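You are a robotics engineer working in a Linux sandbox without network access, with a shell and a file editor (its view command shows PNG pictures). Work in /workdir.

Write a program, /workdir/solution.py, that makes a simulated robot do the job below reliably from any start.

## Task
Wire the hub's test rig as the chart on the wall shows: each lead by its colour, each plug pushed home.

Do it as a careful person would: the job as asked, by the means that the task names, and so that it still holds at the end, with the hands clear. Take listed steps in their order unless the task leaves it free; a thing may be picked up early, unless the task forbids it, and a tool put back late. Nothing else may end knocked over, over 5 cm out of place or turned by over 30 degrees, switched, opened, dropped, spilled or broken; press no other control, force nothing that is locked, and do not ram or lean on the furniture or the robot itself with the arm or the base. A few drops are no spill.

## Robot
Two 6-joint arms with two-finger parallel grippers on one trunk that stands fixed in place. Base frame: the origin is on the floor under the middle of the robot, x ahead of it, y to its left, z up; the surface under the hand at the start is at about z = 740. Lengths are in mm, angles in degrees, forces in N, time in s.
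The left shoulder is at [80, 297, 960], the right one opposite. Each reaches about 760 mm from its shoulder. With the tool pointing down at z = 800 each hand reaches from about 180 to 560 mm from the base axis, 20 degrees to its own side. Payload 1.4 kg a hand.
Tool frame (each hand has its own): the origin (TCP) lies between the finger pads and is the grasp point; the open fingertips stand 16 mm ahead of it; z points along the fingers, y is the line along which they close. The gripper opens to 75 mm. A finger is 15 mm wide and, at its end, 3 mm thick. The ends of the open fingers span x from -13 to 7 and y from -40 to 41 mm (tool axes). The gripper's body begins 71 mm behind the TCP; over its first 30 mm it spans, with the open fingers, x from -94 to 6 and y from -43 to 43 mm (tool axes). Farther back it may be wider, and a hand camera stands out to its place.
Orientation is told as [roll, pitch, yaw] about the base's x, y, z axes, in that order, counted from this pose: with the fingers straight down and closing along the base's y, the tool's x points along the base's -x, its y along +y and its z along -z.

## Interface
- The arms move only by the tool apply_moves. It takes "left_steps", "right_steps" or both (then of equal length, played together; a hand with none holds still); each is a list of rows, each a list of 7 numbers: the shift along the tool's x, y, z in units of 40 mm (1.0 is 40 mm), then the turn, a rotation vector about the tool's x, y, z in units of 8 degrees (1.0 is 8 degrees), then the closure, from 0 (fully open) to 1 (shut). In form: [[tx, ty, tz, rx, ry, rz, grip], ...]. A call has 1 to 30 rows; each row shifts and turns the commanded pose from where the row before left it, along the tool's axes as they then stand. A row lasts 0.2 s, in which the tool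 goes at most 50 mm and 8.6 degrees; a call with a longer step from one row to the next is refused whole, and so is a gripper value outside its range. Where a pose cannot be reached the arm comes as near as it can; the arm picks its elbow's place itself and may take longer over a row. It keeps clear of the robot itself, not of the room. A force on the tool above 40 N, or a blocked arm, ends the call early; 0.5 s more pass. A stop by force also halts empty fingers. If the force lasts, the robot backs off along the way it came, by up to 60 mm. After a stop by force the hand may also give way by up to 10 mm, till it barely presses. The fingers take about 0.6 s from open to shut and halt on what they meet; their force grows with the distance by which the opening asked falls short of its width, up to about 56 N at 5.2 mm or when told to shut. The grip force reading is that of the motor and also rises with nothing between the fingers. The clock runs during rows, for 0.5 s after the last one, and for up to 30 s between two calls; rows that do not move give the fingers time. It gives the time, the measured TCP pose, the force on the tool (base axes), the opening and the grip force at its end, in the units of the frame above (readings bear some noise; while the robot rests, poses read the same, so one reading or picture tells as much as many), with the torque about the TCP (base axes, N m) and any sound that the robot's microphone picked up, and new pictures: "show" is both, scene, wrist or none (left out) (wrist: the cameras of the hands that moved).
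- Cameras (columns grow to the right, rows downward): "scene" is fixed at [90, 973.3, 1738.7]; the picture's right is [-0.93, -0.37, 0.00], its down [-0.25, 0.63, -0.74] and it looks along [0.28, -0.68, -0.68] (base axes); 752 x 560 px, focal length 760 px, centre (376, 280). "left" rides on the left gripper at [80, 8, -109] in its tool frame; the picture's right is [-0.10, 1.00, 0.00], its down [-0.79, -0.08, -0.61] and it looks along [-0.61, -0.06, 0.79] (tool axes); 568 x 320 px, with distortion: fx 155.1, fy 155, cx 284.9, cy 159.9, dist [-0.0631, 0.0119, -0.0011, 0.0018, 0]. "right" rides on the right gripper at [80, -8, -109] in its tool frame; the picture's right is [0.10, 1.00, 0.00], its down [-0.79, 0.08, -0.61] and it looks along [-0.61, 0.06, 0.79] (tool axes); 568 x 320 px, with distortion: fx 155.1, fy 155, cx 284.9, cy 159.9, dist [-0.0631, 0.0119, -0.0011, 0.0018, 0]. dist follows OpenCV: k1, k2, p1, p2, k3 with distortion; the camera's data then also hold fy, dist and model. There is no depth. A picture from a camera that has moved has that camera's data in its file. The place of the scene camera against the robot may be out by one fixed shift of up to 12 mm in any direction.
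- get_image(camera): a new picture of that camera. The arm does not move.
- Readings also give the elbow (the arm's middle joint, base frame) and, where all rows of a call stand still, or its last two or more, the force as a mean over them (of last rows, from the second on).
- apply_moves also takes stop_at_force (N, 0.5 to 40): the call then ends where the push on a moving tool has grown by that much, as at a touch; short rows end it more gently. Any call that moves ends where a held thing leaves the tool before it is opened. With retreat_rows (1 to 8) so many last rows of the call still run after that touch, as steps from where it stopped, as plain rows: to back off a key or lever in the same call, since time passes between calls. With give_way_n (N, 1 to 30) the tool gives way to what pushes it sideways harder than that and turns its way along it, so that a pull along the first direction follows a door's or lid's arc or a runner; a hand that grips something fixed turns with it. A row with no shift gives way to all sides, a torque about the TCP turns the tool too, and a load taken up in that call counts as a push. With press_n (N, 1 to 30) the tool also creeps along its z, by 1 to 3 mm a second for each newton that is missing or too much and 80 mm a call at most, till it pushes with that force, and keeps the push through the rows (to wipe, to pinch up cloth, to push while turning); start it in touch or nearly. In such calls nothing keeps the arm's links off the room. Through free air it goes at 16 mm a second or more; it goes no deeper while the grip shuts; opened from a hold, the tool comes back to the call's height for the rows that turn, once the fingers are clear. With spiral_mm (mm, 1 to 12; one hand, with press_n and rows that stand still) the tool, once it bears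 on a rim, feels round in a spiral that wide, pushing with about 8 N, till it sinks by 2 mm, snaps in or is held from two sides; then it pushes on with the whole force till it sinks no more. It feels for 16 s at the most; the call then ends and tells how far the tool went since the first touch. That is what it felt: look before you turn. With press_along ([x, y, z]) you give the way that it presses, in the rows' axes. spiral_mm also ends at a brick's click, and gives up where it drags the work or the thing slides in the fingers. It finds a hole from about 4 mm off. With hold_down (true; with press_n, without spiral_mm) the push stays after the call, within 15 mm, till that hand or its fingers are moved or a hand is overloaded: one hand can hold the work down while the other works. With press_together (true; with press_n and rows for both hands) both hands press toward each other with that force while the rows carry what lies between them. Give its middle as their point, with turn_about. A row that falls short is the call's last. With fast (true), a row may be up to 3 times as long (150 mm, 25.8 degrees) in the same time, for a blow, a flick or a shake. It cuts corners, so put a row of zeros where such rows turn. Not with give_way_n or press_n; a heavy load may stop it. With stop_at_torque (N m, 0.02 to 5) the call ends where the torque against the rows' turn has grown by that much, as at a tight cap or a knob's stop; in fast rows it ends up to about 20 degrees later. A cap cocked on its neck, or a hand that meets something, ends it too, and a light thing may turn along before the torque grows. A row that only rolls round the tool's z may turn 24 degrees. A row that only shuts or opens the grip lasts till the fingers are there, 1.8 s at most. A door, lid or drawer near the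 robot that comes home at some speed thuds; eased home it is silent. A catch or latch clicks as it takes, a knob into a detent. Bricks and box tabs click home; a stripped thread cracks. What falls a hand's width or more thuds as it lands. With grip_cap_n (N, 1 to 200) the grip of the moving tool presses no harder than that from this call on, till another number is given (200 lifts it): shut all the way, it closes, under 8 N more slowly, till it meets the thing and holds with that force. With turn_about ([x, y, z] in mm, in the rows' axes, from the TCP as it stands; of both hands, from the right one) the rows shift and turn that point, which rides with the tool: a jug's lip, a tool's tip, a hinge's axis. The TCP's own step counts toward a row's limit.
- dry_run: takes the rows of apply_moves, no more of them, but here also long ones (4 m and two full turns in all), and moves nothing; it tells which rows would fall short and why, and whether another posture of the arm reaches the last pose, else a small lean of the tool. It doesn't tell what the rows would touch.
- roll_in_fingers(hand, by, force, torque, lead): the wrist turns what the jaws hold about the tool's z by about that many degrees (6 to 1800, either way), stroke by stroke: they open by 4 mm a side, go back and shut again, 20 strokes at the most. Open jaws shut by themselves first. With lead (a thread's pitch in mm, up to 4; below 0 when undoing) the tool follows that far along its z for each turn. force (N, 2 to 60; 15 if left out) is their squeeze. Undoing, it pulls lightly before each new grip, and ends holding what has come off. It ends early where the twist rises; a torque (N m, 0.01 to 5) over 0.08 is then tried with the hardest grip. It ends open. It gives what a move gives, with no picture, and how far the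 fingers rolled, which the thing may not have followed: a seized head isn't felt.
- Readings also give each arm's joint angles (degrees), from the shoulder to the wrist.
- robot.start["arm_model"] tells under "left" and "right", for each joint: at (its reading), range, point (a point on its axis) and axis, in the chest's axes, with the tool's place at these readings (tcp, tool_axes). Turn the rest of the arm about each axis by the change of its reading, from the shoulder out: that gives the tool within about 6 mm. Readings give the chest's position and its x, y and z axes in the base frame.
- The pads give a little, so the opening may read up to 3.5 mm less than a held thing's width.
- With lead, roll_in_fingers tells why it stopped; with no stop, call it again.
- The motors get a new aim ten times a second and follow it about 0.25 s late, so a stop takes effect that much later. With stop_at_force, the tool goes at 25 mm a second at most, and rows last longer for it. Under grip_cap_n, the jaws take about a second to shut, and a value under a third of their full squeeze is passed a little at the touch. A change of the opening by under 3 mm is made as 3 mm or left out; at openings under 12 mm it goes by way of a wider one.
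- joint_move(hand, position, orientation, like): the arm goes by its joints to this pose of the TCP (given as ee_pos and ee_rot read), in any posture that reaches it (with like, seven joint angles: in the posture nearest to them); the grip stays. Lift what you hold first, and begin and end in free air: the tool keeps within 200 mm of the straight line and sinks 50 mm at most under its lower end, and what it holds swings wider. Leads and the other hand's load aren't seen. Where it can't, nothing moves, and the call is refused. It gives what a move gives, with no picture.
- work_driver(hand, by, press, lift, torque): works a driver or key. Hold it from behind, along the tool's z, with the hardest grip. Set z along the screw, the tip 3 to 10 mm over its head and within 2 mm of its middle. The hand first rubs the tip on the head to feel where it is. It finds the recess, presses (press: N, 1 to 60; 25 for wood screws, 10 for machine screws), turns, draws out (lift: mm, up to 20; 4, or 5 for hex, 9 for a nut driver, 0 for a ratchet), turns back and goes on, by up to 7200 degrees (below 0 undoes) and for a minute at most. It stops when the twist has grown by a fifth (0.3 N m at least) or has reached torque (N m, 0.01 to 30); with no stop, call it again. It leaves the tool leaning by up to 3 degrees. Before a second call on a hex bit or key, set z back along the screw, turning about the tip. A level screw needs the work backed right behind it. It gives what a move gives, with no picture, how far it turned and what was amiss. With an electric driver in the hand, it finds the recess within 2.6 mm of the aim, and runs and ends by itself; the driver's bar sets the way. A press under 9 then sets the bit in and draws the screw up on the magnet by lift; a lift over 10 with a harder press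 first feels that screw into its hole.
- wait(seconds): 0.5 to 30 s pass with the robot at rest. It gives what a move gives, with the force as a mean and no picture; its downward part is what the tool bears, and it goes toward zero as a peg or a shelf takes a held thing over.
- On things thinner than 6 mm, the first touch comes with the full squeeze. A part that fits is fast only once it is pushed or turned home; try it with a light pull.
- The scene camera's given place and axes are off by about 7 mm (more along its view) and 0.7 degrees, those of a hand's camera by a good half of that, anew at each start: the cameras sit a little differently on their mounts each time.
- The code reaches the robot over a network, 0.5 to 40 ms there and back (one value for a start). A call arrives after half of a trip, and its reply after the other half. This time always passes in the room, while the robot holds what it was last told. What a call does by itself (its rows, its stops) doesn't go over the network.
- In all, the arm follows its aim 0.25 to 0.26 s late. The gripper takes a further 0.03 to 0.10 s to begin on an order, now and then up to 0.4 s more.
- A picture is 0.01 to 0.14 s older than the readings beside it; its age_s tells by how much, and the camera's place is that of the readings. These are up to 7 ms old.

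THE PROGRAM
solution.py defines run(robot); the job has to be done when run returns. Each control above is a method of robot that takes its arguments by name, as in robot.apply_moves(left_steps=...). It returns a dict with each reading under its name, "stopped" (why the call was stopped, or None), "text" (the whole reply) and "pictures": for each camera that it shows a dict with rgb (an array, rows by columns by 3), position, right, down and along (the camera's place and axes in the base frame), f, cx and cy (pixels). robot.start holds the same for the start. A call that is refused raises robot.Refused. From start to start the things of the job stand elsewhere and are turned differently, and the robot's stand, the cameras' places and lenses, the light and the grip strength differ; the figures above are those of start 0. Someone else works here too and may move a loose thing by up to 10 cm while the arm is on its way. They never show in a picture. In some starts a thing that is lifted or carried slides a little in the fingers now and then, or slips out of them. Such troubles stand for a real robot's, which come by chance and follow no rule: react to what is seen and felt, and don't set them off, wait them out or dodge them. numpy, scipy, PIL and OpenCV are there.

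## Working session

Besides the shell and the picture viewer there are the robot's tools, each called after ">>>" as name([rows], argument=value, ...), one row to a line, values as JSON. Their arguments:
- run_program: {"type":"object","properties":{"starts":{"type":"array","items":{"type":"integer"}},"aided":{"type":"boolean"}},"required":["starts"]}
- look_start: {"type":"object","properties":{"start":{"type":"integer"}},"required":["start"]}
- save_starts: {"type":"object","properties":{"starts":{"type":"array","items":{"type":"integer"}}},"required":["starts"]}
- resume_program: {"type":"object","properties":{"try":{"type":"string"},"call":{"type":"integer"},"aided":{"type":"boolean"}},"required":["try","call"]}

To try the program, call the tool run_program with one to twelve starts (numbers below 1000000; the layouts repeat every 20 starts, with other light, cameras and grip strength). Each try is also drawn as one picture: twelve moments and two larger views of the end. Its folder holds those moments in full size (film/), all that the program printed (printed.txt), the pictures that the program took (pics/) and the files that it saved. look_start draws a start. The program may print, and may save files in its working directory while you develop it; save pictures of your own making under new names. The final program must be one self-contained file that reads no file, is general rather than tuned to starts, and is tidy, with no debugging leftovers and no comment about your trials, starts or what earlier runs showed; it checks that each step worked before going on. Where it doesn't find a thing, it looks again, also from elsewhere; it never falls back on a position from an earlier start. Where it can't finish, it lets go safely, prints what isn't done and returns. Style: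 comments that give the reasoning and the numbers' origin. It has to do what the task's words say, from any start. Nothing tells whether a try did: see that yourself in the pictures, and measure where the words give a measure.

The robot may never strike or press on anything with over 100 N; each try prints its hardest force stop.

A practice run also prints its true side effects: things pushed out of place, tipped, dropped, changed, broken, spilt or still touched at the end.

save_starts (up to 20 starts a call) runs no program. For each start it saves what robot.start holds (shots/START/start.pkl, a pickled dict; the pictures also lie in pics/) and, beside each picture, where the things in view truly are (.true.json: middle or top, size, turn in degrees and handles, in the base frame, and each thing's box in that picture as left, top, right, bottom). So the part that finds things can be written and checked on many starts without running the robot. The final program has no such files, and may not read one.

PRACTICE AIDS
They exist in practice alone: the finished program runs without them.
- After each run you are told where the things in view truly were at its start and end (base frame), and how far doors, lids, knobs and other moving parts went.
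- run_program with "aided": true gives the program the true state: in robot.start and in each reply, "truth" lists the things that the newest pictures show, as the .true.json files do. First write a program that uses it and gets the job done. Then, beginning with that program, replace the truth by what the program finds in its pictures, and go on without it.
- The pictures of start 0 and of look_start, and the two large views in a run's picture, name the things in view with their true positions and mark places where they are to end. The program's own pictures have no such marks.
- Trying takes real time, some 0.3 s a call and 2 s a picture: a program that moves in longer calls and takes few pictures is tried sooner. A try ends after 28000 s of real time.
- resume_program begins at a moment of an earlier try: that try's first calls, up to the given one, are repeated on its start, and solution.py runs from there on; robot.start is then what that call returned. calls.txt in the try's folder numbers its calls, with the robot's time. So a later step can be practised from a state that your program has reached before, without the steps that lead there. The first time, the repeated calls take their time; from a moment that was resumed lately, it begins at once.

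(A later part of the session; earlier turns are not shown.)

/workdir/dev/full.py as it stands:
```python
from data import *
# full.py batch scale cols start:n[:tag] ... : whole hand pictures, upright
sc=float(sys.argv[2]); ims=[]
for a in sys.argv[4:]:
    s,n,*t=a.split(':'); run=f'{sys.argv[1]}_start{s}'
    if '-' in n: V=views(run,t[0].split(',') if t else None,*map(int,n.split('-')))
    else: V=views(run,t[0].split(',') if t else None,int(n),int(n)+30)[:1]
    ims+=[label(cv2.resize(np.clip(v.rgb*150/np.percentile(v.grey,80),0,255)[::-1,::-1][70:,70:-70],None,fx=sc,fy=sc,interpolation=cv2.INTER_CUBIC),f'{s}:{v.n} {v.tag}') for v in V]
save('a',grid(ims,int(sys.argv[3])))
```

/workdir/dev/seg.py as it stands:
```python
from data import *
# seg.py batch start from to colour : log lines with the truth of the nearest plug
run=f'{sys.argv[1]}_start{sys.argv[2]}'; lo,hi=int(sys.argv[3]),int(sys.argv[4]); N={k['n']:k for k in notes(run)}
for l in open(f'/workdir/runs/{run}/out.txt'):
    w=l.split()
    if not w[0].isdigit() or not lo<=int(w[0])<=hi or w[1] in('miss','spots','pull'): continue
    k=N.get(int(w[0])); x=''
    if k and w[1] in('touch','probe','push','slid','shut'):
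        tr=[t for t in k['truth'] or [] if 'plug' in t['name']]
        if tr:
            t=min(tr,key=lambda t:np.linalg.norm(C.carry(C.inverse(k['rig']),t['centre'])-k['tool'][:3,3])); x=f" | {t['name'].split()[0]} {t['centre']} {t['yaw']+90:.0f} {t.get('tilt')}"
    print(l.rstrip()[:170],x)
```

>>> run_program(starts=[97,71,68,79,75,64,50,67,73,43,40,56], aided=true)

```text
start 97: the program ran to its end; ended at 1422 s after 1266 calls; force stops 1, the hardest at 40 N; side effects: none; picture: runs/031_start97/film.png
truly, at the start (base frame, mm): black test lead middle [291.0, 236.0, 742.0]; black round plug middle [385.0, 255.0, 745.0], turned -91.0 degrees; black round plug middle [384.0, 215.0, 745.0], turned -91.0 degrees; orange test lead middle [332.0, 163.0, 742.0]; orange network plug middle [435.0, 179.0, 746.0], turned -88.0 degrees; orange network plug middle [418.0, 131.0, 746.0], turned -92.0 degrees; grey test lead middle [327.0, 98.0, 742.0]; grey wide plug middle [437.0, 94.0, 744.0], turned -101.0 degrees; grey narrow plug middle [428.0, 55.0, 743.0], turned -106.0 degrees; white test lead middle [398.0, 28.0, 742.0]; white round plug middle [490.0, -3.0, 745.0], turned -122.0 degrees; white round plug middle [469.0, -37.0, 745.0], turned -121.0 degrees; green test lead middle [313.0, -117.0, 742.0]; green wide plug middle [419.0, -87.0, 744.0], turned -84.0 degrees; green narrow plug middle [422.0, -127.0, 743.0], turned -84.0 degrees; red test lead middle [405.0, -155.0, 742.0]
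truly, at the end (base frame, mm): black test lead middle [440.0, 135.0, 768.0]; black round plug middle [528.0, 191.0, 788.0], turned -91.0 degrees; black round plug middle [528.0, 91.0, 788.0], turned -90.0 degrees; orange test lead middle [437.0, 257.0, 769.0]; orange network plug middle [529.0, 287.0, 788.0], turned -90.0 degrees; orange network plug middle [529.0, 227.0, 788.0], turned -90.0 degrees; grey test lead middle [458.0, 51.0, 774.0]; grey wide plug middle [528.0, 155.0, 788.0], turned -90.0 degrees; grey narrow plug middle [526.0, -45.0, 788.0], turned -90.0 degrees; white test lead middle [440.0, 19.0, 774.0]; white round plug middle [528.0, -15.0, 788.0], turned -91.0 degrees; white round plug middle [528.0, 51.0, 788.0], turned -90.0 degrees; green test lead middle [428.0, -177.0, 762.0]; green wide plug middle [528.0, -105.0, 788.0], turned -90.0 degrees; green narrow plug middle [526.0, -246.0, 788.0], turned -90.0 degrees; red test lead middle [451.0, -204.0, 764.0]

start 71: the program ran to its end; ended at 2133 s after 1760 calls; force stops 0; side effects: none; picture: runs/031_start71/film.png
truly, at the start (base frame, mm): black test lead middle [293.0, 185.0, 744.0]; black round plug middle [360.0, 253.0, 745.0], turned 141.0 degrees; black round plug middle [367.0, 235.0, 746.0], turned 117.0 degrees; orange test lead middle [271.0, 156.0, 743.0]; orange network plug middle [357.0, 184.0, 746.0], turned -89.0 degrees; orange network plug middle [373.0, 156.0, 746.0], turned -84.0 degrees; grey test lead middle [297.0, 80.0, 742.0]; grey wide plug middle [404.0, 106.0, 744.0], turned -87.0 degrees; grey narrow plug middle [405.0, 66.0, 743.0], turned -87.0 degrees; white test lead middle [322.0, 9.0, 742.0]; white round plug middle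 [418.0, 9.0, 745.0], turned -102.0 degrees; white round plug middle [409.0, -30.0, 745.0], turned -102.0 degrees; green test lead middle [250.0, -135.0, 743.0]; green wide plug middle [344.0, -77.0, 744.0], turned -69.0 degrees; green narrow plug middle [357.0, -114.0, 743.0], turned -69.0 degrees; red test lead middle [261.0, -150.0, 744.0]
truly, at the end (base frame, mm): black test lead middle [390.0, 140.0, 768.0]; black round plug middle [478.0, 191.0, 788.0], turned -91.0 degrees; black round plug middle [478.0, 91.0, 788.0], turned -90.0 degrees; orange test lead middle [387.0, 257.0, 768.0]; orange network plug middle [480.0, 287.0, 788.0], turned -90.0 degrees; orange network plug middle [479.0, 227.0, 788.0], turned -90.0 degrees; grey test lead middle [385.0, 56.0, 765.0]; grey wide plug middle [478.0, 155.0, 788.0], turned -90.0 degrees; grey narrow plug middle [476.0, -45.0, 788.0], turned -90.0 degrees; white test lead middle [387.0, 19.0, 767.0]; white round plug middle [478.0, 51.0, 787.0], turned -90.0 degrees; white round plug middle [478.0, -14.0, 788.0], turned -92.0 degrees; green test lead middle [353.0, -182.0, 765.0]; green wide plug middle [477.0, -106.0, 788.0], turned 94.0 degrees; green narrow plug middle [416.0, -237.0, 749.0], turned 176.0 degrees; red test lead middle [392.0, -195.0, 762.0]
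Not done: the green lead is not in tester A.

start 68: the program ran to its end; ended at 1538 s after 1406 calls; force stops 0; side effects: none; picture: runs/031_start68/film.png
truly, at the start (base frame, mm): black test lead middle [357.0, 243.0, 742.0]; black round plug middle [452.0, 262.0, 745.0], turned -90.0 degrees; black round plug middle [449.0, 222.0, 745.0], turned -90.0 degrees; orange test lead middle [258.0, 224.0, 744.0]; orange network plug middle [354.0, 212.0, 748.0], turned -110.0 degrees; orange network plug middle [345.0, 184.0, 746.0], turned -101.0 degrees; grey test lead middle [337.0, 134.0, 742.0]; grey wide plug middle [447.0, 144.0, 744.0], turned -96.0 degrees; grey narrow plug middle [441.0, 104.0, 743.0], turned -96.0 degrees; white test lead middle [347.0, 21.0, 742.0]; white round plug middle [443.0, 28.0, 745.0], turned -98.0 degrees; white round plug middle [438.0, -12.0, 745.0], turned -98.0 degrees; green test lead middle [290.0, -67.0, 742.0]; green wide plug middle [400.0, -57.0, 744.0], turned -95.0 degrees; green narrow plug middle [395.0, -97.0, 743.0], turned -95.0 degrees; red test lead middle [252.0, -211.0, 745.0]
truly, at the end (base frame, mm): black test lead middle [389.0, 189.0, 768.0]; black round plug middle [478.0, 241.0, 788.0], turned -90.0 degrees; black round plug middle [478.0, 141.0, 788.0], turned -90.0 degrees; orange test lead middle [387.0, 307.0, 771.0]; orange network plug middle [479.0, 337.0, 789.0], turned -90.0 degrees; orange network plug middle [479.0, 277.0, 788.0], turned -90.0 degrees; grey test lead middle [385.0, 105.0, 765.0]; grey wide plug middle [477.0, 205.0, 788.0], turned -90.0 degrees; grey narrow plug middle [476.0, 5.0, 788.0], turned -90.0 degrees; white test lead middle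 [387.0, 68.0, 770.0]; white round plug middle [478.0, 101.0, 788.0], turned -90.0 degrees; white round plug middle [478.0, 35.0, 788.0], turned -90.0 degrees; green test lead middle [379.0, -124.0, 760.0]; green wide plug middle [477.0, -55.0, 788.0], turned -90.0 degrees; green narrow plug middle [476.0, -196.0, 788.0], turned -90.0 degrees; red test lead middle [398.0, -151.0, 774.0]

start 79: the program ran to its end; ended at 2234 s after 1926 calls; force stops 1, the hardest at 40 N; side effects: none; picture: runs/031_start79/film.png
truly, at the start (base frame, mm): black test lead middle [404.0, 271.0, 743.0]; black round plug middle [483.0, 326.0, 745.0], turned -67.0 degrees; black round plug middle [499.0, 289.0, 745.0], turned -66.0 degrees; orange test lead middle [369.0, 249.0, 743.0]; orange network plug middle [465.0, 231.0, 746.0], turned -115.0 degrees; orange network plug middle [449.0, 194.0, 746.0], turned -110.0 degrees; grey test lead middle [279.0, 67.0, 742.0]; grey wide plug middle [370.0, 129.0, 744.0], turned -66.0 degrees; grey narrow plug middle [385.0, 92.0, 743.0], turned -66.0 degrees; white test lead middle [410.0, 90.0, 742.0]; white round plug middle [495.0, 130.0, 745.0], turned -111.0 degrees; white round plug middle [481.0, 93.0, 745.0], turned -111.0 degrees; green test lead middle [304.0, -97.0, 742.0]; green wide plug middle [392.0, -31.0, 744.0], turned -63.0 degrees; green narrow plug middle [409.0, -67.0, 743.0], turned -64.0 degrees; red test lead middle [373.0, -80.0, 744.0]
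truly, at the end (base frame, mm): black test lead middle [437.0, 191.0, 773.0]; black round plug middle [528.0, 241.0, 788.0], turned -90.0 degrees; black round plug middle [528.0, 141.0, 788.0], turned -90.0 degrees; orange test lead middle [439.0, 318.0, 765.0]; orange network plug middle [530.0, 337.0, 788.0], turned -90.0 degrees; orange network plug middle [530.0, 277.0, 788.0], turned -90.0 degrees; grey test lead middle [445.0, 106.0, 777.0]; grey wide plug middle [528.0, 205.0, 788.0], turned 90.0 degrees; grey narrow plug middle [526.0, 4.0, 788.0], turned 92.0 degrees; white test lead middle [454.0, 34.0, 767.0]; white round plug middle [528.0, 101.0, 788.0], turned -91.0 degrees; white round plug middle [528.0, 35.0, 788.0], turned -91.0 degrees; green test lead middle [426.0, -130.0, 768.0]; green wide plug middle [527.0, -55.0, 788.0], turned -89.0 degrees; green narrow plug middle [526.0, -196.0, 788.0], turned -90.0 degrees; red test lead middle [443.0, -145.0, 763.0]

start 75: the program ran to its end; ended at 1052 s after 944 calls; force stops 0; side effects: none; picture: runs/031_start75/film.png
truly, at the start (base frame, mm): black test lead middle [343.0, 422.0, 742.0]; black round plug middle [430.0, 381.0, 745.0], turned -128.0 degrees; black round plug middle [405.0, 350.0, 745.0], turned -128.0 degrees; orange test lead middle [236.0, 310.0, 742.0]; orange network plug middle [328.0, 277.0, 746.0], turned -122.0 degrees; orange network plug middle [306.0, 243.0, 746.0], turned -122.0 degrees; grey test lead middle [269.0, 197.0, 742.0]; grey wide plug middle [379.0, 206.0, 744.0], turned -96.0 degrees; grey narrow plug middle [373.0, 166.0, 743.0], turned -98.0 degrees; white test lead middle [349.0, 128.0, 742.0]; white round plug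 middle [441.0, 99.0, 745.0], turned -120.0 degrees; white round plug middle [420.0, 65.0, 745.0], turned -120.0 degrees; green test lead middle [267.0, 46.0, 742.0]; green wide plug middle [372.0, 12.0, 744.0], turned -118.0 degrees; green narrow plug middle [352.0, -23.0, 743.0], turned -118.0 degrees; red test lead middle [332.0, -64.0, 742.0]
truly, at the end (base frame, mm): black test lead middle [390.0, 240.0, 767.0]; black round plug middle [478.0, 291.0, 788.0], turned -90.0 degrees; black round plug middle [478.0, 191.0, 788.0], turned -90.0 degrees; orange network plug middle [479.0, 327.0, 788.0], turned -90.0 degrees; grey test lead middle [385.0, 157.0, 765.0]; grey wide plug middle [477.0, 255.0, 788.0], turned -90.0 degrees; grey narrow plug middle [476.0, 55.0, 788.0], turned -90.0 degrees; white test lead middle [387.0, 119.0, 769.0]; white round plug middle [478.0, 151.0, 788.0], turned -90.0 degrees; white round plug middle [478.0, 85.0, 788.0], turned -90.0 degrees; green test lead middle [376.0, -76.0, 766.0]; green wide plug middle [478.0, -5.0, 788.0], turned -90.0 degrees; green narrow plug middle [476.0, -146.0, 788.0], turned -90.0 degrees; red test lead middle [393.0, -96.0, 766.0]; red wide plug middle [478.0, 25.0, 788.0], turned -90.0 degrees; red narrow plug middle [476.0, -218.0, 788.0], turned -90.0 degrees

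start 64: the program ran to its end; ended at 1187 s after 1072 calls; force stops 0; side effects: none; picture: runs/031_start64/film.png
truly, at the start (base frame, mm): black test lead middle [325.0, 337.0, 742.0]; black round plug middle [418.0, 361.0, 745.0], turned -88.0 degrees; black round plug middle [419.0, 321.0, 745.0], turned -88.0 degrees; orange test lead middle [273.0, 168.0, 744.0]; orange network plug middle [354.0, 223.0, 746.0], turned -65.0 degrees; orange network plug middle [369.0, 186.0, 746.0], turned -68.0 degrees; grey test lead middle [318.0, 139.0, 742.0]; grey wide plug middle [428.0, 136.0, 744.0], turned -102.0 degrees; grey narrow plug middle [418.0, 97.0, 743.0], turned -101.0 degrees; white test lead middle [336.0, 40.0, 742.0]; white round plug middle [432.0, 50.0, 745.0], turned -96.0 degrees; white round plug middle [427.0, 11.0, 745.0], turned -96.0 degrees; green test lead middle [332.0, -56.0, 742.0]; green wide plug middle [440.0, -31.0, 744.0], turned -88.0 degrees; green narrow plug middle [440.0, -71.0, 743.0], turned -88.0 degrees; red test lead middle [386.0, -162.0, 742.0]
truly, at the end (base frame, mm): black test lead middle [445.0, 183.0, 776.0]; black round plug middle [528.0, 141.0, 788.0], turned -90.0 degrees; black round plug middle [528.0, 241.0, 788.0], turned -91.0 degrees; orange test lead middle [437.0, 307.0, 769.0]; orange network plug middle [529.0, 337.0, 788.0], turned -90.0 degrees; orange network plug middle [529.0, 277.0, 788.0], turned -90.0 degrees; grey test lead middle [434.0, 106.0, 766.0]; grey wide plug middle [527.0, 205.0, 788.0], turned -90.0 degrees; grey narrow plug middle [526.0, 5.0, 788.0], turned -90.0 degrees; white test lead middle [442.0, 73.0, 771.0]; white round plug middle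 [528.0, 35.0, 788.0], turned -90.0 degrees; white round plug middle [528.0, 101.0, 788.0], turned -90.0 degrees; green test lead middle [427.0, -126.0, 765.0]; green wide plug middle [528.0, -55.0, 788.0], turned -90.0 degrees; green narrow plug middle [526.0, -196.0, 788.0], turned -90.0 degrees; red test lead middle [444.0, -149.0, 764.0]

start 50: the program ran to its end; ended at 936 s after 880 calls; force stops 0; side effects: none; picture: runs/031_start50/film.png
truly, at the start (base frame, mm): black test lead middle [228.0, 408.0, 742.0]; black round plug middle [316.0, 368.0, 745.0], turned -127.0 degrees; black round plug middle [292.0, 336.0, 745.0], turned -127.0 degrees; orange test lead middle [233.0, 243.0, 742.0]; orange network plug middle [324.0, 278.0, 746.0], turned -81.0 degrees; orange network plug middle [330.0, 238.0, 746.0], turned -81.0 degrees; grey test lead middle [266.0, 177.0, 742.0]; grey wide plug middle [375.0, 195.0, 744.0], turned -91.0 degrees; grey narrow plug middle [373.0, 155.0, 743.0], turned -91.0 degrees; white test lead middle [258.0, 85.0, 742.0]; white round plug middle [354.0, 91.0, 745.0], turned -99.0 degrees; white round plug middle [348.0, 52.0, 745.0], turned -99.0 degrees; green test lead middle [249.0, -18.0, 743.0]; green wide plug middle [358.0, -1.0, 744.0], turned -83.0 degrees; green narrow plug middle [356.0, -32.0, 743.0], turned -91.0 degrees; red test lead middle [272.0, -73.0, 742.0]
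truly, at the end (base frame, mm): black test lead middle [442.0, 225.0, 764.0]; black round plug middle [478.0, 291.0, 788.0], turned -90.0 degrees; black round plug middle [478.0, 191.0, 788.0], turned -90.0 degrees; orange test lead middle [387.0, 357.0, 769.0]; orange network plug middle [479.0, 387.0, 788.0], turned -90.0 degrees; orange network plug middle [479.0, 327.0, 788.0], turned -90.0 degrees; grey test lead middle [399.0, 148.0, 761.0]; grey wide plug middle [477.0, 255.0, 788.0], turned -90.0 degrees; grey narrow plug middle [476.0, 55.0, 788.0], turned -90.0 degrees; white test lead middle [387.0, 119.0, 769.0]; white round plug middle [478.0, 151.0, 788.0], turned -90.0 degrees; white round plug middle [478.0, 85.0, 788.0], turned -89.0 degrees; green test lead middle [376.0, -76.0, 766.0]; green wide plug middle [478.0, -5.0, 788.0], turned -90.0 degrees; green narrow plug middle [476.0, -146.0, 788.0], turned -90.0 degrees; red test lead middle [394.0, -94.0, 764.0]

start 67: the program ran to its end; ended at 887 s after 836 calls; force stops 0; side effects: none; picture: runs/031_start67/film.png
truly, at the start (base frame, mm): black test lead middle [291.0, 172.0, 743.0]; black round plug middle [364.0, 233.0, 745.0], turned -62.0 degrees; black round plug middle [384.0, 199.0, 745.0], turned -62.0 degrees; orange test lead middle [287.0, 135.0, 743.0]; orange network plug middle [388.0, 132.0, 746.0], turned -98.0 degrees; orange network plug middle [370.0, 95.0, 746.0], turned -101.0 degrees; grey test lead middle [318.0, 0.0, 745.0]; grey wide plug middle [417.0, 43.0, 744.0], turned -81.0 degrees; grey narrow plug middle [429.0, 5.0, 744.0], turned -80.0 degrees; white test lead middle [327.0, -18.0, 743.0]; white round plug middle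 [417.0, -45.0, 745.0], turned -119.0 degrees; white round plug middle [403.0, -79.0, 745.0], turned -116.0 degrees; green test lead middle [315.0, -133.0, 742.0]; green wide plug middle [425.0, -125.0, 744.0], turned -97.0 degrees; green narrow plug middle [419.0, -165.0, 743.0], turned -97.0 degrees; red test lead middle [390.0, -209.0, 742.0]
truly, at the end (base frame, mm): black test lead middle [439.0, 90.0, 767.0]; black round plug middle [528.0, 141.0, 788.0], turned -91.0 degrees; black round plug middle [528.0, 42.0, 788.0], turned -92.0 degrees; orange test lead middle [437.0, 207.0, 768.0]; orange network plug middle [529.0, 237.0, 788.0], turned -90.0 degrees; orange network plug middle [529.0, 177.0, 788.0], turned -90.0 degrees; grey test lead middle [447.0, 15.0, 765.0]; grey wide plug middle [528.0, 105.0, 788.0], turned -90.0 degrees; grey narrow plug middle [526.0, -95.0, 788.0], turned -90.0 degrees; white test lead middle [439.0, -28.0, 767.0]; white round plug middle [528.0, 1.0, 788.0], turned -88.0 degrees; white round plug middle [528.0, -65.0, 788.0], turned -89.0 degrees; green test lead middle [426.0, -226.0, 766.0]; green wide plug middle [528.0, -155.0, 788.0], turned -90.0 degrees; green narrow plug middle [526.0, -296.0, 788.0], turned -90.0 degrees; red test lead middle [444.0, -248.0, 764.0]

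start 73: the program ran to its end; ended at 1623 s after 1499 calls; force stops 0; side effects: none; picture: runs/031_start73/film.png
truly, at the start (base frame, mm): black test lead middle [311.0, 242.0, 746.0]; black round plug middle [346.0, 325.0, 745.0], turned 160.0 degrees; black round plug middle [386.0, 299.0, 745.0], turned 125.0 degrees; orange test lead middle [339.0, 246.0, 753.0]; orange network plug middle [432.0, 252.0, 747.0], turned -102.0 degrees; orange network plug middle [432.0, 217.0, 747.0], turned -25.0 degrees; grey test lead middle [314.0, 176.0, 743.0]; grey wide plug middle [420.0, 151.0, 744.0], turned -113.0 degrees; grey narrow plug middle [405.0, 115.0, 743.0], turned -114.0 degrees; white test lead middle [300.0, 22.0, 742.0]; white round plug middle [394.0, 40.0, 745.0], turned -91.0 degrees; white round plug middle [393.0, 0.0, 745.0], turned -91.0 degrees; green test lead middle [381.0, -99.0, 742.0]; green wide plug middle [469.0, -32.0, 744.0], turned -61.0 degrees; green narrow plug middle [486.0, -68.0, 743.0], turned -64.0 degrees; red test lead middle [379.0, -135.0, 743.0]
truly, at the end (base frame, mm): black test lead middle [497.0, 215.0, 777.0]; black round plug middle [528.0, 241.0, 788.0], turned -91.0 degrees; black round plug middle [523.0, 140.0, 786.0], turned 90.0 degrees; orange test lead middle [441.0, 303.0, 781.0]; orange network plug middle [530.0, 337.0, 788.0], turned 90.0 degrees; orange network plug middle [530.0, 277.0, 788.0], turned 90.0 degrees; grey test lead middle [435.0, 108.0, 769.0]; grey wide plug middle [528.0, 205.0, 788.0], turned -90.0 degrees; grey narrow plug middle [526.0, 5.0, 788.0], turned -90.0 degrees; white test lead middle [440.0, 90.0, 775.0]; white round plug middle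 [528.0, 101.0, 788.0], turned -90.0 degrees; white round plug middle [528.0, 35.0, 788.0], turned -90.0 degrees; green test lead middle [426.0, -126.0, 766.0]; green wide plug middle [528.0, -55.0, 788.0], turned -90.0 degrees; green narrow plug middle [526.0, -196.0, 788.0], turned -90.0 degrees; red test lead middle [443.0, -147.0, 765.0]

start 43: the program ran to its end; ended at 853 s after 840 calls; force stops 1, the hardest at 40 N; side effects: none; picture: runs/031_start43/film.png
truly, at the start (base frame, mm): black test lead middle [372.0, 305.0, 742.0]; black round plug middle [464.0, 335.0, 745.0], turned -84.0 degrees; black round plug middle [468.0, 295.0, 745.0], turned -84.0 degrees; orange test lead middle [331.0, 177.0, 743.0]; orange network plug middle [423.0, 209.0, 746.0], turned -83.0 degrees; orange network plug middle [429.0, 170.0, 746.0], turned -83.0 degrees; grey test lead middle [303.0, 139.0, 743.0]; grey wide plug middle [405.0, 117.0, 744.0], turned -118.0 degrees; grey narrow plug middle [402.0, 85.0, 743.0], turned -108.0 degrees; white test lead middle [354.0, 6.0, 742.0]; white round plug middle [445.0, 36.0, 745.0], turned -84.0 degrees; white round plug middle [449.0, -4.0, 745.0], turned -84.0 degrees; green test lead middle [319.0, -51.0, 742.0]; green wide plug middle [427.0, -38.0, 744.0], turned -94.0 degrees; green narrow plug middle [427.0, -79.0, 743.0], turned -97.0 degrees; red test lead middle [314.0, -107.0, 742.0]
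truly, at the end (base frame, mm): black test lead middle [438.0, 189.0, 772.0]; black round plug middle [528.0, 241.0, 788.0], turned -90.0 degrees; black round plug middle [528.0, 141.0, 788.0], turned -90.0 degrees; orange test lead middle [450.0, 272.0, 772.0]; orange network plug middle [529.0, 337.0, 788.0], turned -90.0 degrees; orange network plug middle [529.0, 277.0, 788.0], turned -90.0 degrees; grey test lead middle [446.0, 129.0, 764.0]; grey wide plug middle [527.0, 205.0, 788.0], turned -90.0 degrees; grey narrow plug middle [526.0, 5.0, 788.0], turned -90.0 degrees; white test lead middle [437.0, 69.0, 769.0]; white round plug middle [528.0, 101.0, 788.0], turned -90.0 degrees; white round plug middle [528.0, 35.0, 788.0], turned -91.0 degrees; green test lead middle [426.0, -127.0, 766.0]; green wide plug middle [527.0, -55.0, 788.0], turned -90.0 degrees; green narrow plug middle [526.0, -196.0, 788.0], turned -90.0 degrees; red test lead middle [443.0, -147.0, 766.0]

start 40: the program ran to its end; ended at 1009 s after 941 calls; force stops 1, the hardest at 40 N; side effects: none; picture: runs/031_start40/film.png
truly, at the start (base frame, mm): black test lead middle [289.0, 411.0, 743.0]; black round plug middle [388.0, 429.0, 745.0], turned -90.0 degrees; black round plug middle [377.0, 388.0, 745.0], turned -89.0 degrees; orange test lead middle [282.0, 359.0, 744.0]; orange network plug middle [377.0, 343.0, 746.0], turned -110.0 degrees; orange network plug middle [363.0, 305.0, 746.0], turned -113.0 degrees; grey test lead middle [277.0, 232.0, 742.0]; grey wide plug middle [388.0, 227.0, 744.0], turned -103.0 degrees; grey narrow plug middle [378.0, 188.0, 743.0], turned -103.0 degrees; white test lead middle [353.0, 138.0,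 742.0]; white round plug middle [448.0, 130.0, 745.0], turned -107.0 degrees; white round plug middle [437.0, 91.0, 745.0], turned -107.0 degrees; green test lead middle [252.0, 79.0, 742.0]; green wide plug middle [362.0, 73.0, 744.0], turned -103.0 degrees; green narrow plug middle [352.0, 35.0, 743.0], turned -103.0 degrees; red test lead middle [314.0, -99.0, 743.0]
truly, at the end (base frame, mm): black test lead middle [399.0, 281.0, 780.0]; black round plug middle [478.0, 341.0, 788.0], turned 90.0 degrees; black round plug middle [478.0, 241.0, 788.0], turned 90.0 degrees; orange test lead middle [387.0, 407.0, 770.0]; orange network plug middle [479.0, 437.0, 788.0], turned -90.0 degrees; orange network plug middle [479.0, 377.0, 788.0], turned -90.0 degrees; grey test lead middle [385.0, 205.0, 765.0]; grey wide plug middle [477.0, 305.0, 788.0], turned -90.0 degrees; grey narrow plug middle [476.0, 105.0, 788.0], turned -90.0 degrees; white test lead middle [386.0, 169.0, 770.0]; white round plug middle [478.0, 201.0, 788.0], turned -90.0 degrees; white round plug middle [478.0, 135.0, 788.0], turned -90.0 degrees; green test lead middle [380.0, -12.0, 766.0]; green wide plug middle [477.0, 45.0, 788.0], turned -90.0 degrees; green narrow plug middle [476.0, -96.0, 788.0], turned -91.0 degrees; red test lead middle [394.0, -43.0, 767.0]

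start 56: the program ran to its end; ended at 1112 s after 991 calls; force stops 0; side effects: none; picture: runs/031_start56/film.png
truly, at the start (base frame, mm): black test lead middle [256.0, 178.0, 742.0]; black round plug middle [349.0, 200.0, 745.0], turned -89.0 degrees; black round plug middle [350.0, 160.0, 745.0], turned -89.0 degrees; orange test lead middle [248.0, 51.0, 742.0]; orange network plug middle [345.0, 63.0, 746.0], turned -95.0 degrees; orange network plug middle [342.0, 24.0, 746.0], turned -95.0 degrees; grey test lead middle [316.0, -27.0, 743.0]; grey wide plug middle [413.0, 25.0, 744.0], turned -69.0 degrees; grey narrow plug middle [412.0, 16.0, 752.0], turned -55.0 degrees; white test lead middle [387.0, -49.0, 743.0]; white round plug middle [486.0, -68.0, 745.0], turned -106.0 degrees; white round plug middle [461.0, -100.0, 745.0], turned -111.0 degrees; green test lead middle [301.0, -130.0, 742.0]; green wide plug middle [411.0, -132.0, 744.0], turned -102.0 degrees; green narrow plug middle [402.0, -171.0, 743.0], turned -102.0 degrees; red test lead middle [298.0, -292.0, 742.0]
truly, at the end (base frame, mm): black test lead middle [464.0, 89.0, 811.0]; black round plug middle [528.0, 41.0, 788.0], turned 90.0 degrees; black round plug middle [528.0, 141.0, 788.0], turned -90.0 degrees; orange test lead middle [437.0, 207.0, 769.0]; orange network plug middle [529.0, 237.0, 788.0], turned -90.0 degrees; orange network plug middle [530.0, 177.0, 788.0], turned -90.0 degrees; grey test lead middle [435.0, 5.0, 766.0]; grey wide plug middle [528.0, 105.0, 788.0], turned -90.0 degrees; grey narrow plug middle [526.0, -95.0, 788.0], turned -90.0 degrees; white test lead middle [498.0, 1.0, 767.0]; white round plug middle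 [528.0, 0.0, 788.0], turned -88.0 degrees; white round plug middle [528.0, -65.0, 788.0], turned -90.0 degrees; green test lead middle [426.0, -227.0, 766.0]; green wide plug middle [528.0, -155.0, 788.0], turned -90.0 degrees; green narrow plug middle [526.0, -296.0, 788.0], turned -90.0 degrees; red test lead middle [452.0, -238.0, 765.0]
```

```bash
cd /workdir/dev; python3 story.py 031 71 73 | cut -c1-420
```

```text
== 71
42 hub4/ (-52,-551,2) ROOM:red11 R[-13/25] c1.0 g11.0 >(-50,-647,2)
57 hub4/ (-52,-551,2) ROOM:red42 R[-13/25] c1.1 g14.8 >(-50,-614,2)
74 tC/ (-125,-496,-16) R[-13/25] c1.1 g11.0 >(-65,-566,-16)
93 hub1/ (-80,-460,-13) R g14.8 tpP! DONE@112
118 tC (-70,-568,-46) R g11.0 tpP! DONE@138
146 tA/ (-147,-501,-107)
148 LIFT (-152 10 False 0.71 [-152.13 -546.74   73.81]) (12 27) g1.9 LAND ([-187.28 -462.6  -107.19] [-180.   -358.5    94.81]) [-192.72 -510.88  -30.57]
173 hub2/ (-205,-538,-75) R[-13/25] c1.0~ g14.8 >(-65,-491,-20)^
202 hub2 (-65,-490,-19) R g15.6
226 hub2 (-65,-489,-18) R c1.3 g14.8 tp tpP! DONE@281
268 tA (-144,-355,56) R~ g0.0
288 tA (-184,-480,-48) R[-13/-5] c1.1 g6.1 >(-185,-533,-20)
301 tA (-186,-537,-42) R[-13/-5] c1.1 g6.1 >(-125,-569,-42)^
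322 tA (-121,-569,-37) R~ g6.1h2 >(-95,-593,-20)^
347 tA (-94,-591,-21) R~ g5.7 >(-65,-533,-19)^
370 tA (-61,-523,-2) R~ g6.1 >(-95,-581,0)^
395 PULL hub2True14.80 [396 apply_moves 'pop'] w6 tpP! DONE@497
422 tA (-148,-531,-4) R[-13/10] c1.2 g6.1 >(-65,-437,-4)^
445 tA (-62,-427,12) R g6.1 >(-65,-449,12)^
464 tA (-66,-446,21) R g5.7 >(-95,-516,20)^
485 tA (-92,-511,14) R g6.1 >(-65,-533,14)^
506 tA (-66,-529,17) R g6.1 >(-95,-461,17)^
525 hub4/ (-48,-616,-4) R g14.8 t tpP! DONE@673
560 tB (-54,-650,-46) R g11.0 tpP! DONE@700
586 hub3/ (-76,-675,-15) R g14.8 tpP! DONE@725
608 tD (-98,-694,-72) R g11.0 tpP! DONE@755
635 netLAN/ (-122,-103,2) L[-13/25] c1.1 g12.9 >(-80,-9,2)
652 netLAN/ (-81,-6,6) L g12.9 tpP! DONE@799
674 pcLAN (-103,-141,-46) L g12.5 tp tpP! DONE@832
705 sup5V/ (-60,-281,-12) ROOM:grey13 L[-13/25] c0.9 g8.7 >(-78,-369,-12)
720 sup5V/ (-59,-280,-3) ROOM:grey50 L[-13/25] c0.9 g8.4 >(-57,-343,-3)
733 hubHOST/ (-71,-220,3) R g11.0 tpP! DONE@895
762 pcUSB (-74,-175,42) L g14.8 t tpP! DONE@930
793 sup5V/ (-60,-348,-15) L g8.4 tpP! DONE@954
815 hub5V (-78,-376,-52) L g8.4 t tpP! DONE@986
857 pc12V (-114,-22,36)
861 LIFT (-92 -5 False 1.20 [-195.43  -62.49   20.61]) (27) g1.1 LAND ([-110. -138.    0.]) [-198.37 -123.53  -32.  ]
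896 pc12V (-94,-128,-25) L c0.6 g17.9
920 pc12V (-95,-129,-44) L[-44/10] c1.4 g0.8 >(-80,-96,-20)
941 sup12V/ (-115,-127,-12) L g8.4 tpP! DONE@1119
962 pc12V (-68,-79,35) L g8.4 tpP! DONE@1147
1025 tA (-91,-457,24) R[-104/-5] c1.4~ g1.9 >(-111,-446,29)
1044 tA (-111,-462,17) R[-92/-5] c1.4~ g1.9 >(-112,-462,19)? | 1090 NOTFOUND green
1103 PULL hub2True14.80 w6 [1105 apply_moves 'pop'] w11 tpP! DONE@1306
1127 tA (-149,-526,-8) R[-80/-5] c1.4 g1.5 >(-149,-526,-8)?
1144 tA (-152,-529,-12) R[-68/-5] c1.4~ g1.1 >(-153,-528,-10)?
1161 tA (-169,-554,-38) R[-56/-5] c1.4 g1.1 >(-172,-464,-38)
1178 tA (-181,-472,-46) R[-128/10r] c1.4 g1.9 >(-159,-427,-46)
1199 tA (-196,-438,-65) R[-13/25] c1.0 g6.1 >(-65,-520,-20)^
1218 tA (-64,-513,-1) R~ g5.7 >(-65,-521,-2)^
1247 PULL hub2True14.80 [1248 apply_moves 'pop'] w6 tpP! DONE@1485
1270 tA (-142,-502,13) R[-164/-5r] c1.7~ g1.5 >(-143,-422,15)
1289 tA (-143,-484,-24) R[-68/-5] c1.4~ g1.5 >(-163,-461,-24)
1306 tA (-178,-476,-40) R[-13/-5] c1.2~ g6.1 >(-110,-629,-20)^
1327 tA (-92,-647,-29) R~ g6.1 >(-80,-650,-20)^
1348 tA (-79,-645,-9) R~ g5.7 >(-80,-645,-8)^
1391 tA (-80,-641,-5) R~ g5.7h2 >(-80,-641,-3)^
1414 tA (-79,-641,-3) R~ g5.7h2 >(-110,-617,-2)^
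1439 tA (-99,-627,0) R~ g5.7 >(-110,-653,1)^
1462 tA (-107,-657,-10) R~ g5.7 >(-65,-669,-8)^
1485 tA (-64,-671,-20) R~ g5.7 >(-80,-695,-19)^
1510 tA (-80,-693,-36) R~ g5.7 >(-65,-669,-20)^
1541 PULL hub2True14.80 [1542 apply_moves 'pop'] w6 tpP! DONE@1883
1565 tA (-126,-451,42) R[-80/-5] c1.4~ g1.1 >(-129,-451,43)? | 1609 NOTFOUND green
1618 PULL hub2True14.80 [1619 apply_moves 'pop'] w6 tpP! DONE@1978
1642 tA (-150,-521,5) R[-44/-5] c1.8~ g4.9
1656 tA (-150,-526,-1) R[-176/-5r] c1.9 g1.5 >(-152,-436,-1)
1675 tA (-173,-489,-36) R[-13/-5] c2.4~ g6.1h3 >(-125,-617,-33)^
1702 tA (-122,-607,-25) R[-13/25] c1.0 g6.1 >(-65,-513,-20)^
1725 tA (-66,-502,12) R~ g6.1 >(-65,-521,9)^ END 15 2130.50
== 73
42 hub4/ (-48,-566,-12) ROOM:red37 R[-13/25] c1.0 g14.7 >(-113,-573,-12)
57 tA/ (-43,-398,26) ROOM:red4 R[-13/25] c1.0 g14.7 >(-57,-313,29)
72 tA/ (-42,-398,29) ROOM:red43 R[-13/25] c0.9 g11.2 >(-50,-342,29)
89 hub1/ (-37,-467,-6) R g14.7 tpP! DONE@108
114 tC (-44,-508,-30) R g11.2 tpP! DONE@134
136 tA/ (-50,-341,31) R g11.0 tpP! DONE@164
165 hub2 (-64,-317,52) R g14.7 t tpP! DONE@197
201 hub4/ (-107,-570,-6) R g14.7 tpP! DONE@228
224 tB (-81,-605,-45) R g11.2 tpP! DONE@255
247 hub3/ (-134,-638,9) R g14.7 tpP! DONE@282
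271 tD (-139,-673,-76) R g11.2 tpP! DONE@311
296 netLAN/ (-98,-86,-3) L g11.0 >(-65,-16,-3)
311 netLAN/ (-63,-14,21) L g12.8 tp tp tpP FAIL(g12.8) w6 >(-80,12,0)^
358 netLAN/ (-69,23,22) L~ g12.8 tpP! DONE@412
382 pcLAN (-59,-105,-71) L c0.7 g13.2 tpPPP!L DONE@448
411 hubHOST/ (-122,-228,-25) L g11.0 t tpP! DONE@484
452 pcUSB (-27,-182,-18) L g14.7 tpP! DONE@513
479 sup5V/ (-133,-297,-2) L g8.4 tpP! DONE@538
503 hub5V (-139,-354,-75) L g8.4 tpP! DONE@563
530 sup12V/ (-138,-109,-89)
532 LIFT (-128 10 True 0.90 [-122.01 -140.09  109.83]) (10 25) g2.0 LAND ([-170.14  -83.21   87.92] [-170.   -178.    -87.92]) [-183.77  -54.13  -30.57]
557 sup12V (-89,-151,-69) L g8.6 t FAIL(g8.6) w6 >(-65,-196,0)^
592 sup12V/ (-58,-203,-16) L g8.8 tpP! DONE@678
625 pc12V (-253,-191,-165) L[-13/10r] c0.9 g8.6 >(-155,-133,-85)
638 pc12V (-177,-128,-162) L[-13/25r] c0.9 g8.6 >(-80,-132,-85)
653 pc12V (-108,-136,-163) L[-13/25r] c1.0~ g8.6 >(-95,-96,-85) | 696 NOTFOUND black
708 PULL sup12VTrue8.60 [709 apply_moves 'pop'] w6 tpP! DONE@824
739 pc12V (-203,-191,-97) L g8.4 tpP! DONE@856........ [871 apply_moves 'pop'] | 872 AGAIN hubHOSTMISSED0.00 ... | 927 AGAIN pcUSBFalse3.62 ... | 984 GONE hub HOST
988 hubHOST (-20,-355,-53) L[-152/10] c1.9 g2.2 >(-39,-346,-53)
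1016 hubHOST (-8,-324,-31) L[-80/10] c3.2 HIGH
1038 hubHOST (-118,-113,-168) L[-13/25r] c3.3~ g0.0
1062 hubHOST (-164,-166,112) L[-13/25r] c1.3 g1.3
1084 hubHOST (-14,-317,-30) L[-104/10] c3.2~ g1.8 >(-79,-224,-20)^
1115 hubHOST (-44,-247,-19) L c1.7 g11.0h2 >(-80,-341,-19)^
1138 PULL pcUSBTrue14.70 [1139 apply_moves 'pop'] w6 tpP! DONE@1296
1167 hubHOST (-176,-277,-50) L g11.2 t t t tp t tpP! DONE@1364........... | 1424 AGAIN sup12VFalse1.64 .... END 16 1620.50
```

```bash
cd /workdir/dev; grep -n "AGAIN\|lever computer\|SOUND\|END" ../runs/031_start73/out.txt | tail -22 | cut -c1-120; python3 dist.py 031 | grep start73; python3 full.py 031 1.1 3 73:739:hover 73:758:push 73:700:search 73:1440:above 73:1455:above 73:1475:inspect
```

```text
772:1162 SOUND apply_moves 'snap'
840:1240 SOUND apply_moves 'snap'
864:1268 AGAIN tester D False 0.32
873:1285 AGAIN tester C False 0.34
880:1298 AGAIN tester B False 0.08
887:1311 AGAIN tester A False 0.22
894:1324 AGAIN hub 4 False 0.25
900:1335 AGAIN hub 3 False 0.15
907:1348 AGAIN hub 2 False 0.22
914:1361 AGAIN hub 1 False 0.27
920:1372 AGAIN hub HOST False 0.30
928:1388 AGAIN hub 5 V False 0.57
936:1403 AGAIN supply 5 V False 1.44
947:1424 AGAIN supply 12 V False 1.64
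954:1437 lever computer USB 0.42
958:1445 AGAIN computer USB False 0.26
960:1448 lever computer 12 V -0.76
964:1456 AGAIN computer 12 V False 0.37
966:1459 lever computer LAN 1.35
970:1467 AGAIN computer LAN False 0.20
977:1480 AGAIN network LAN False -0.30
994:1498 END 16 1620.50
031_start73 hub HOST 444 548lay(-2,6,-1) 555hove(-2,6,-2) 569stan(-2,7,-2) 580hove(-2,7,-3) 668hove(-2,8,-4) 717far(-1,8,-5) 872shut(-14,-11,-41) ... 1230back(-15,4,-4)
031_start73 computer USB 475 548lay(-3,-3,1) 561abov(-3,-2,1) 648lay(-3,-3,1) 651hove(-3,-3,-1) 925shut(-3,-2,-1) 927ok ... 
031_start73 supply 5 V 499 1001lay(-1,0,-2) 1004ok 1100lay(-1,3,0) 1103ok 1147far(-2,1,-1) 1401shut(-2,0,-1) 1403ok ... 
031_start73 supply 12 V 731 1147far(-2,0,0) 1424ok 1430push(-4,0,3) 1433abov(-5,-1,-2) ... 
```

View /workdir/dev/a.png

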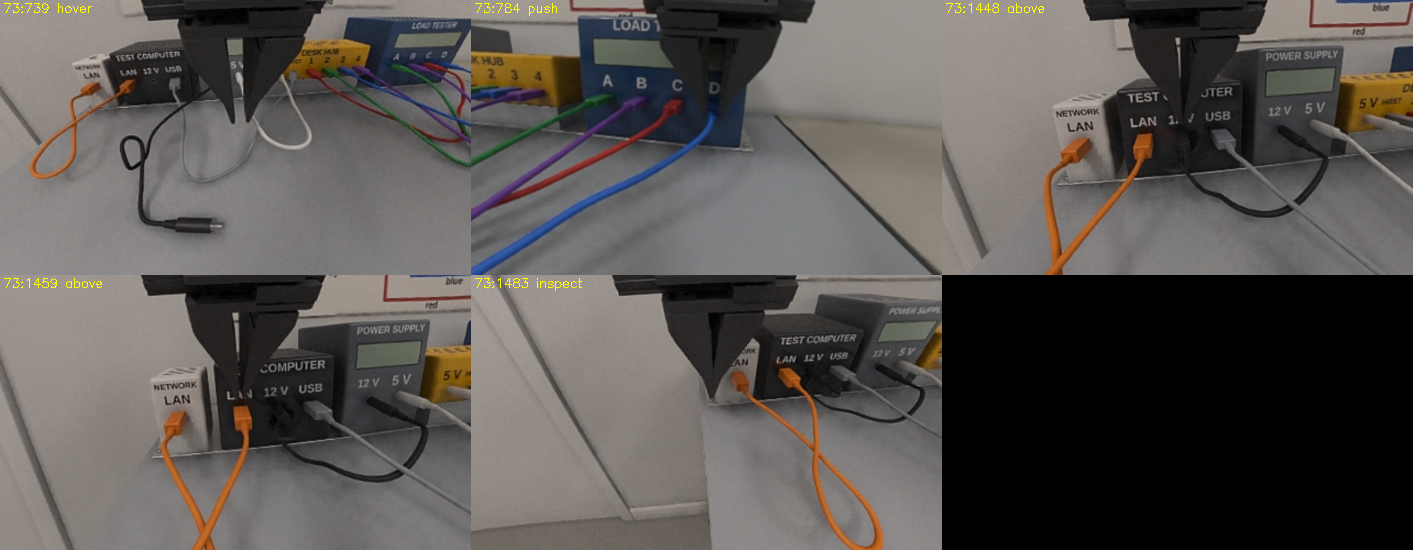

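```bash
cd /workdir/dev; python3 seg.py 031 73 1405 1434 | cut -c1-150; echo; for b in 030 031; do for d in ../runs/${b}_start*; do awk -v r=$(basename $d) '/AGAIN/ && (/True/ || /MISSED/ || $NF>1.0) {print r, $0}' $d/out.txt; done; done | grep -v "030_start44.*MISSED" | cut -c1-70
```

```text
1406 over [-1.9   1.7  -3.18] [-0.05  1.24  0.82 -1.87 -0.27 -0.43] 
1408 over [ 1.8   1.87 -1.  ] [ 0.11  1.18  0.68 -1.57 -0.61 -0.72] 
1410 over [ 1.19  1.72 -1.03] [ 0.21  0.77 -0.4  -1.43 -0.35 -0.66] 
1410 lever supply 12 V 1.34 
1412 over [ 1.13  1.49 -1.08] [ 0.11  0.71 -0.22 -1.29 -0.42 -0.29] 
1414 over [ 0.99  1.48 -1.07] [ 0.12  0.62 -0.04 -1.6  -0.36 -0.33] 
1416 over [ 0.91  1.44 -1.09] [ 0.13  0.62  0.03 -1.63 -0.29 -0.3 ] 
1418 down [-0.25  0.22 -0.13] [-0.75  1.03  1.46] [0.4 0.6 1.5] 
1420 down [-0.24  0.26 -0.13] [-0.89  1.07 -1.31] [ 0.9 -0.3  1.5] 
1424 push [ 9.5   0.43 -0.01] rot [-0.2   1.12  0.24] F [ 2.9 -0.1 -3.9] 8.60  | black [528.0, 141.0, 788.0] 180 89
1424 AGAIN supply 12 V False 1.64 
1426 push [ 9.46  0.29 -0.  ] rot [-0.19  1.5   0.23] F [-1.3  0.3 -1.5] 8.60  | black [528.0, 141.0, 788.0] 180 89
1428 push [9.32 0.25 0.4 ] rot [-0.49 -4.1  -0.01] F [ 1.7 -1.5  0. ] 8.60  | black [528.0, 141.0, 787.0] 177 95
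1430 push [5.45 0.45 0.28] rot [ 1.18  7.87 -0.06] F [-7.3  2.8  2.2] 8.60  | black [524.0, 141.0, 791.0] 183 82
1433 over [-0.14  3.91 -1.48] [ 0.21  1.18  0.11 -1.   -0.46 -0.41] 

030_start44 947 AGAIN tester B False 1.13
030_start44 992 AGAIN hub 1 False 1.17
030_start44 1192 AGAIN computer USB False 3.27
030_start45 622 AGAIN hub 1 False 1.14
030_start47 553 AGAIN tester C MISSED 0.00
030_start47 988 AGAIN tester C MISSED 0.00
030_start51 807 AGAIN tester A MISSED 0.00
030_start53 840 AGAIN computer USB False 1.24
031_start56 910 AGAIN supply 5 V False 1.36
031_start68 665 AGAIN tester C MISSED 0.00
031_start68 856 AGAIN tester C MISSED 0.00
031_start68 885 AGAIN tester C MISSED 0.00
031_start68 914 AGAIN tester C MISSED 0.00
031_start73 872 AGAIN hub HOST MISSED 0.00
031_start73 927 AGAIN computer USB False 3.62
031_start73 1403 AGAIN supply 5 V False 1.44
031_start73 1424 AGAIN supply 12 V False 1.64
031_start97 1214 AGAIN tester B False 1.96
```

```bash
cd /workdir/dev; python3 full.py 031 0.8 4 71:146:hover 71:172:hover 71:225:hover 71:267:hover 71:288:hover 71:321:hover 71:346:hover 71:369:hover 71:421:hover 71:444:hover 71:463:hover 71:484:hover 71:505:hover 71:1347:hover 71:1413:hover 71:1724:hover
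```

```text
(no output)
```

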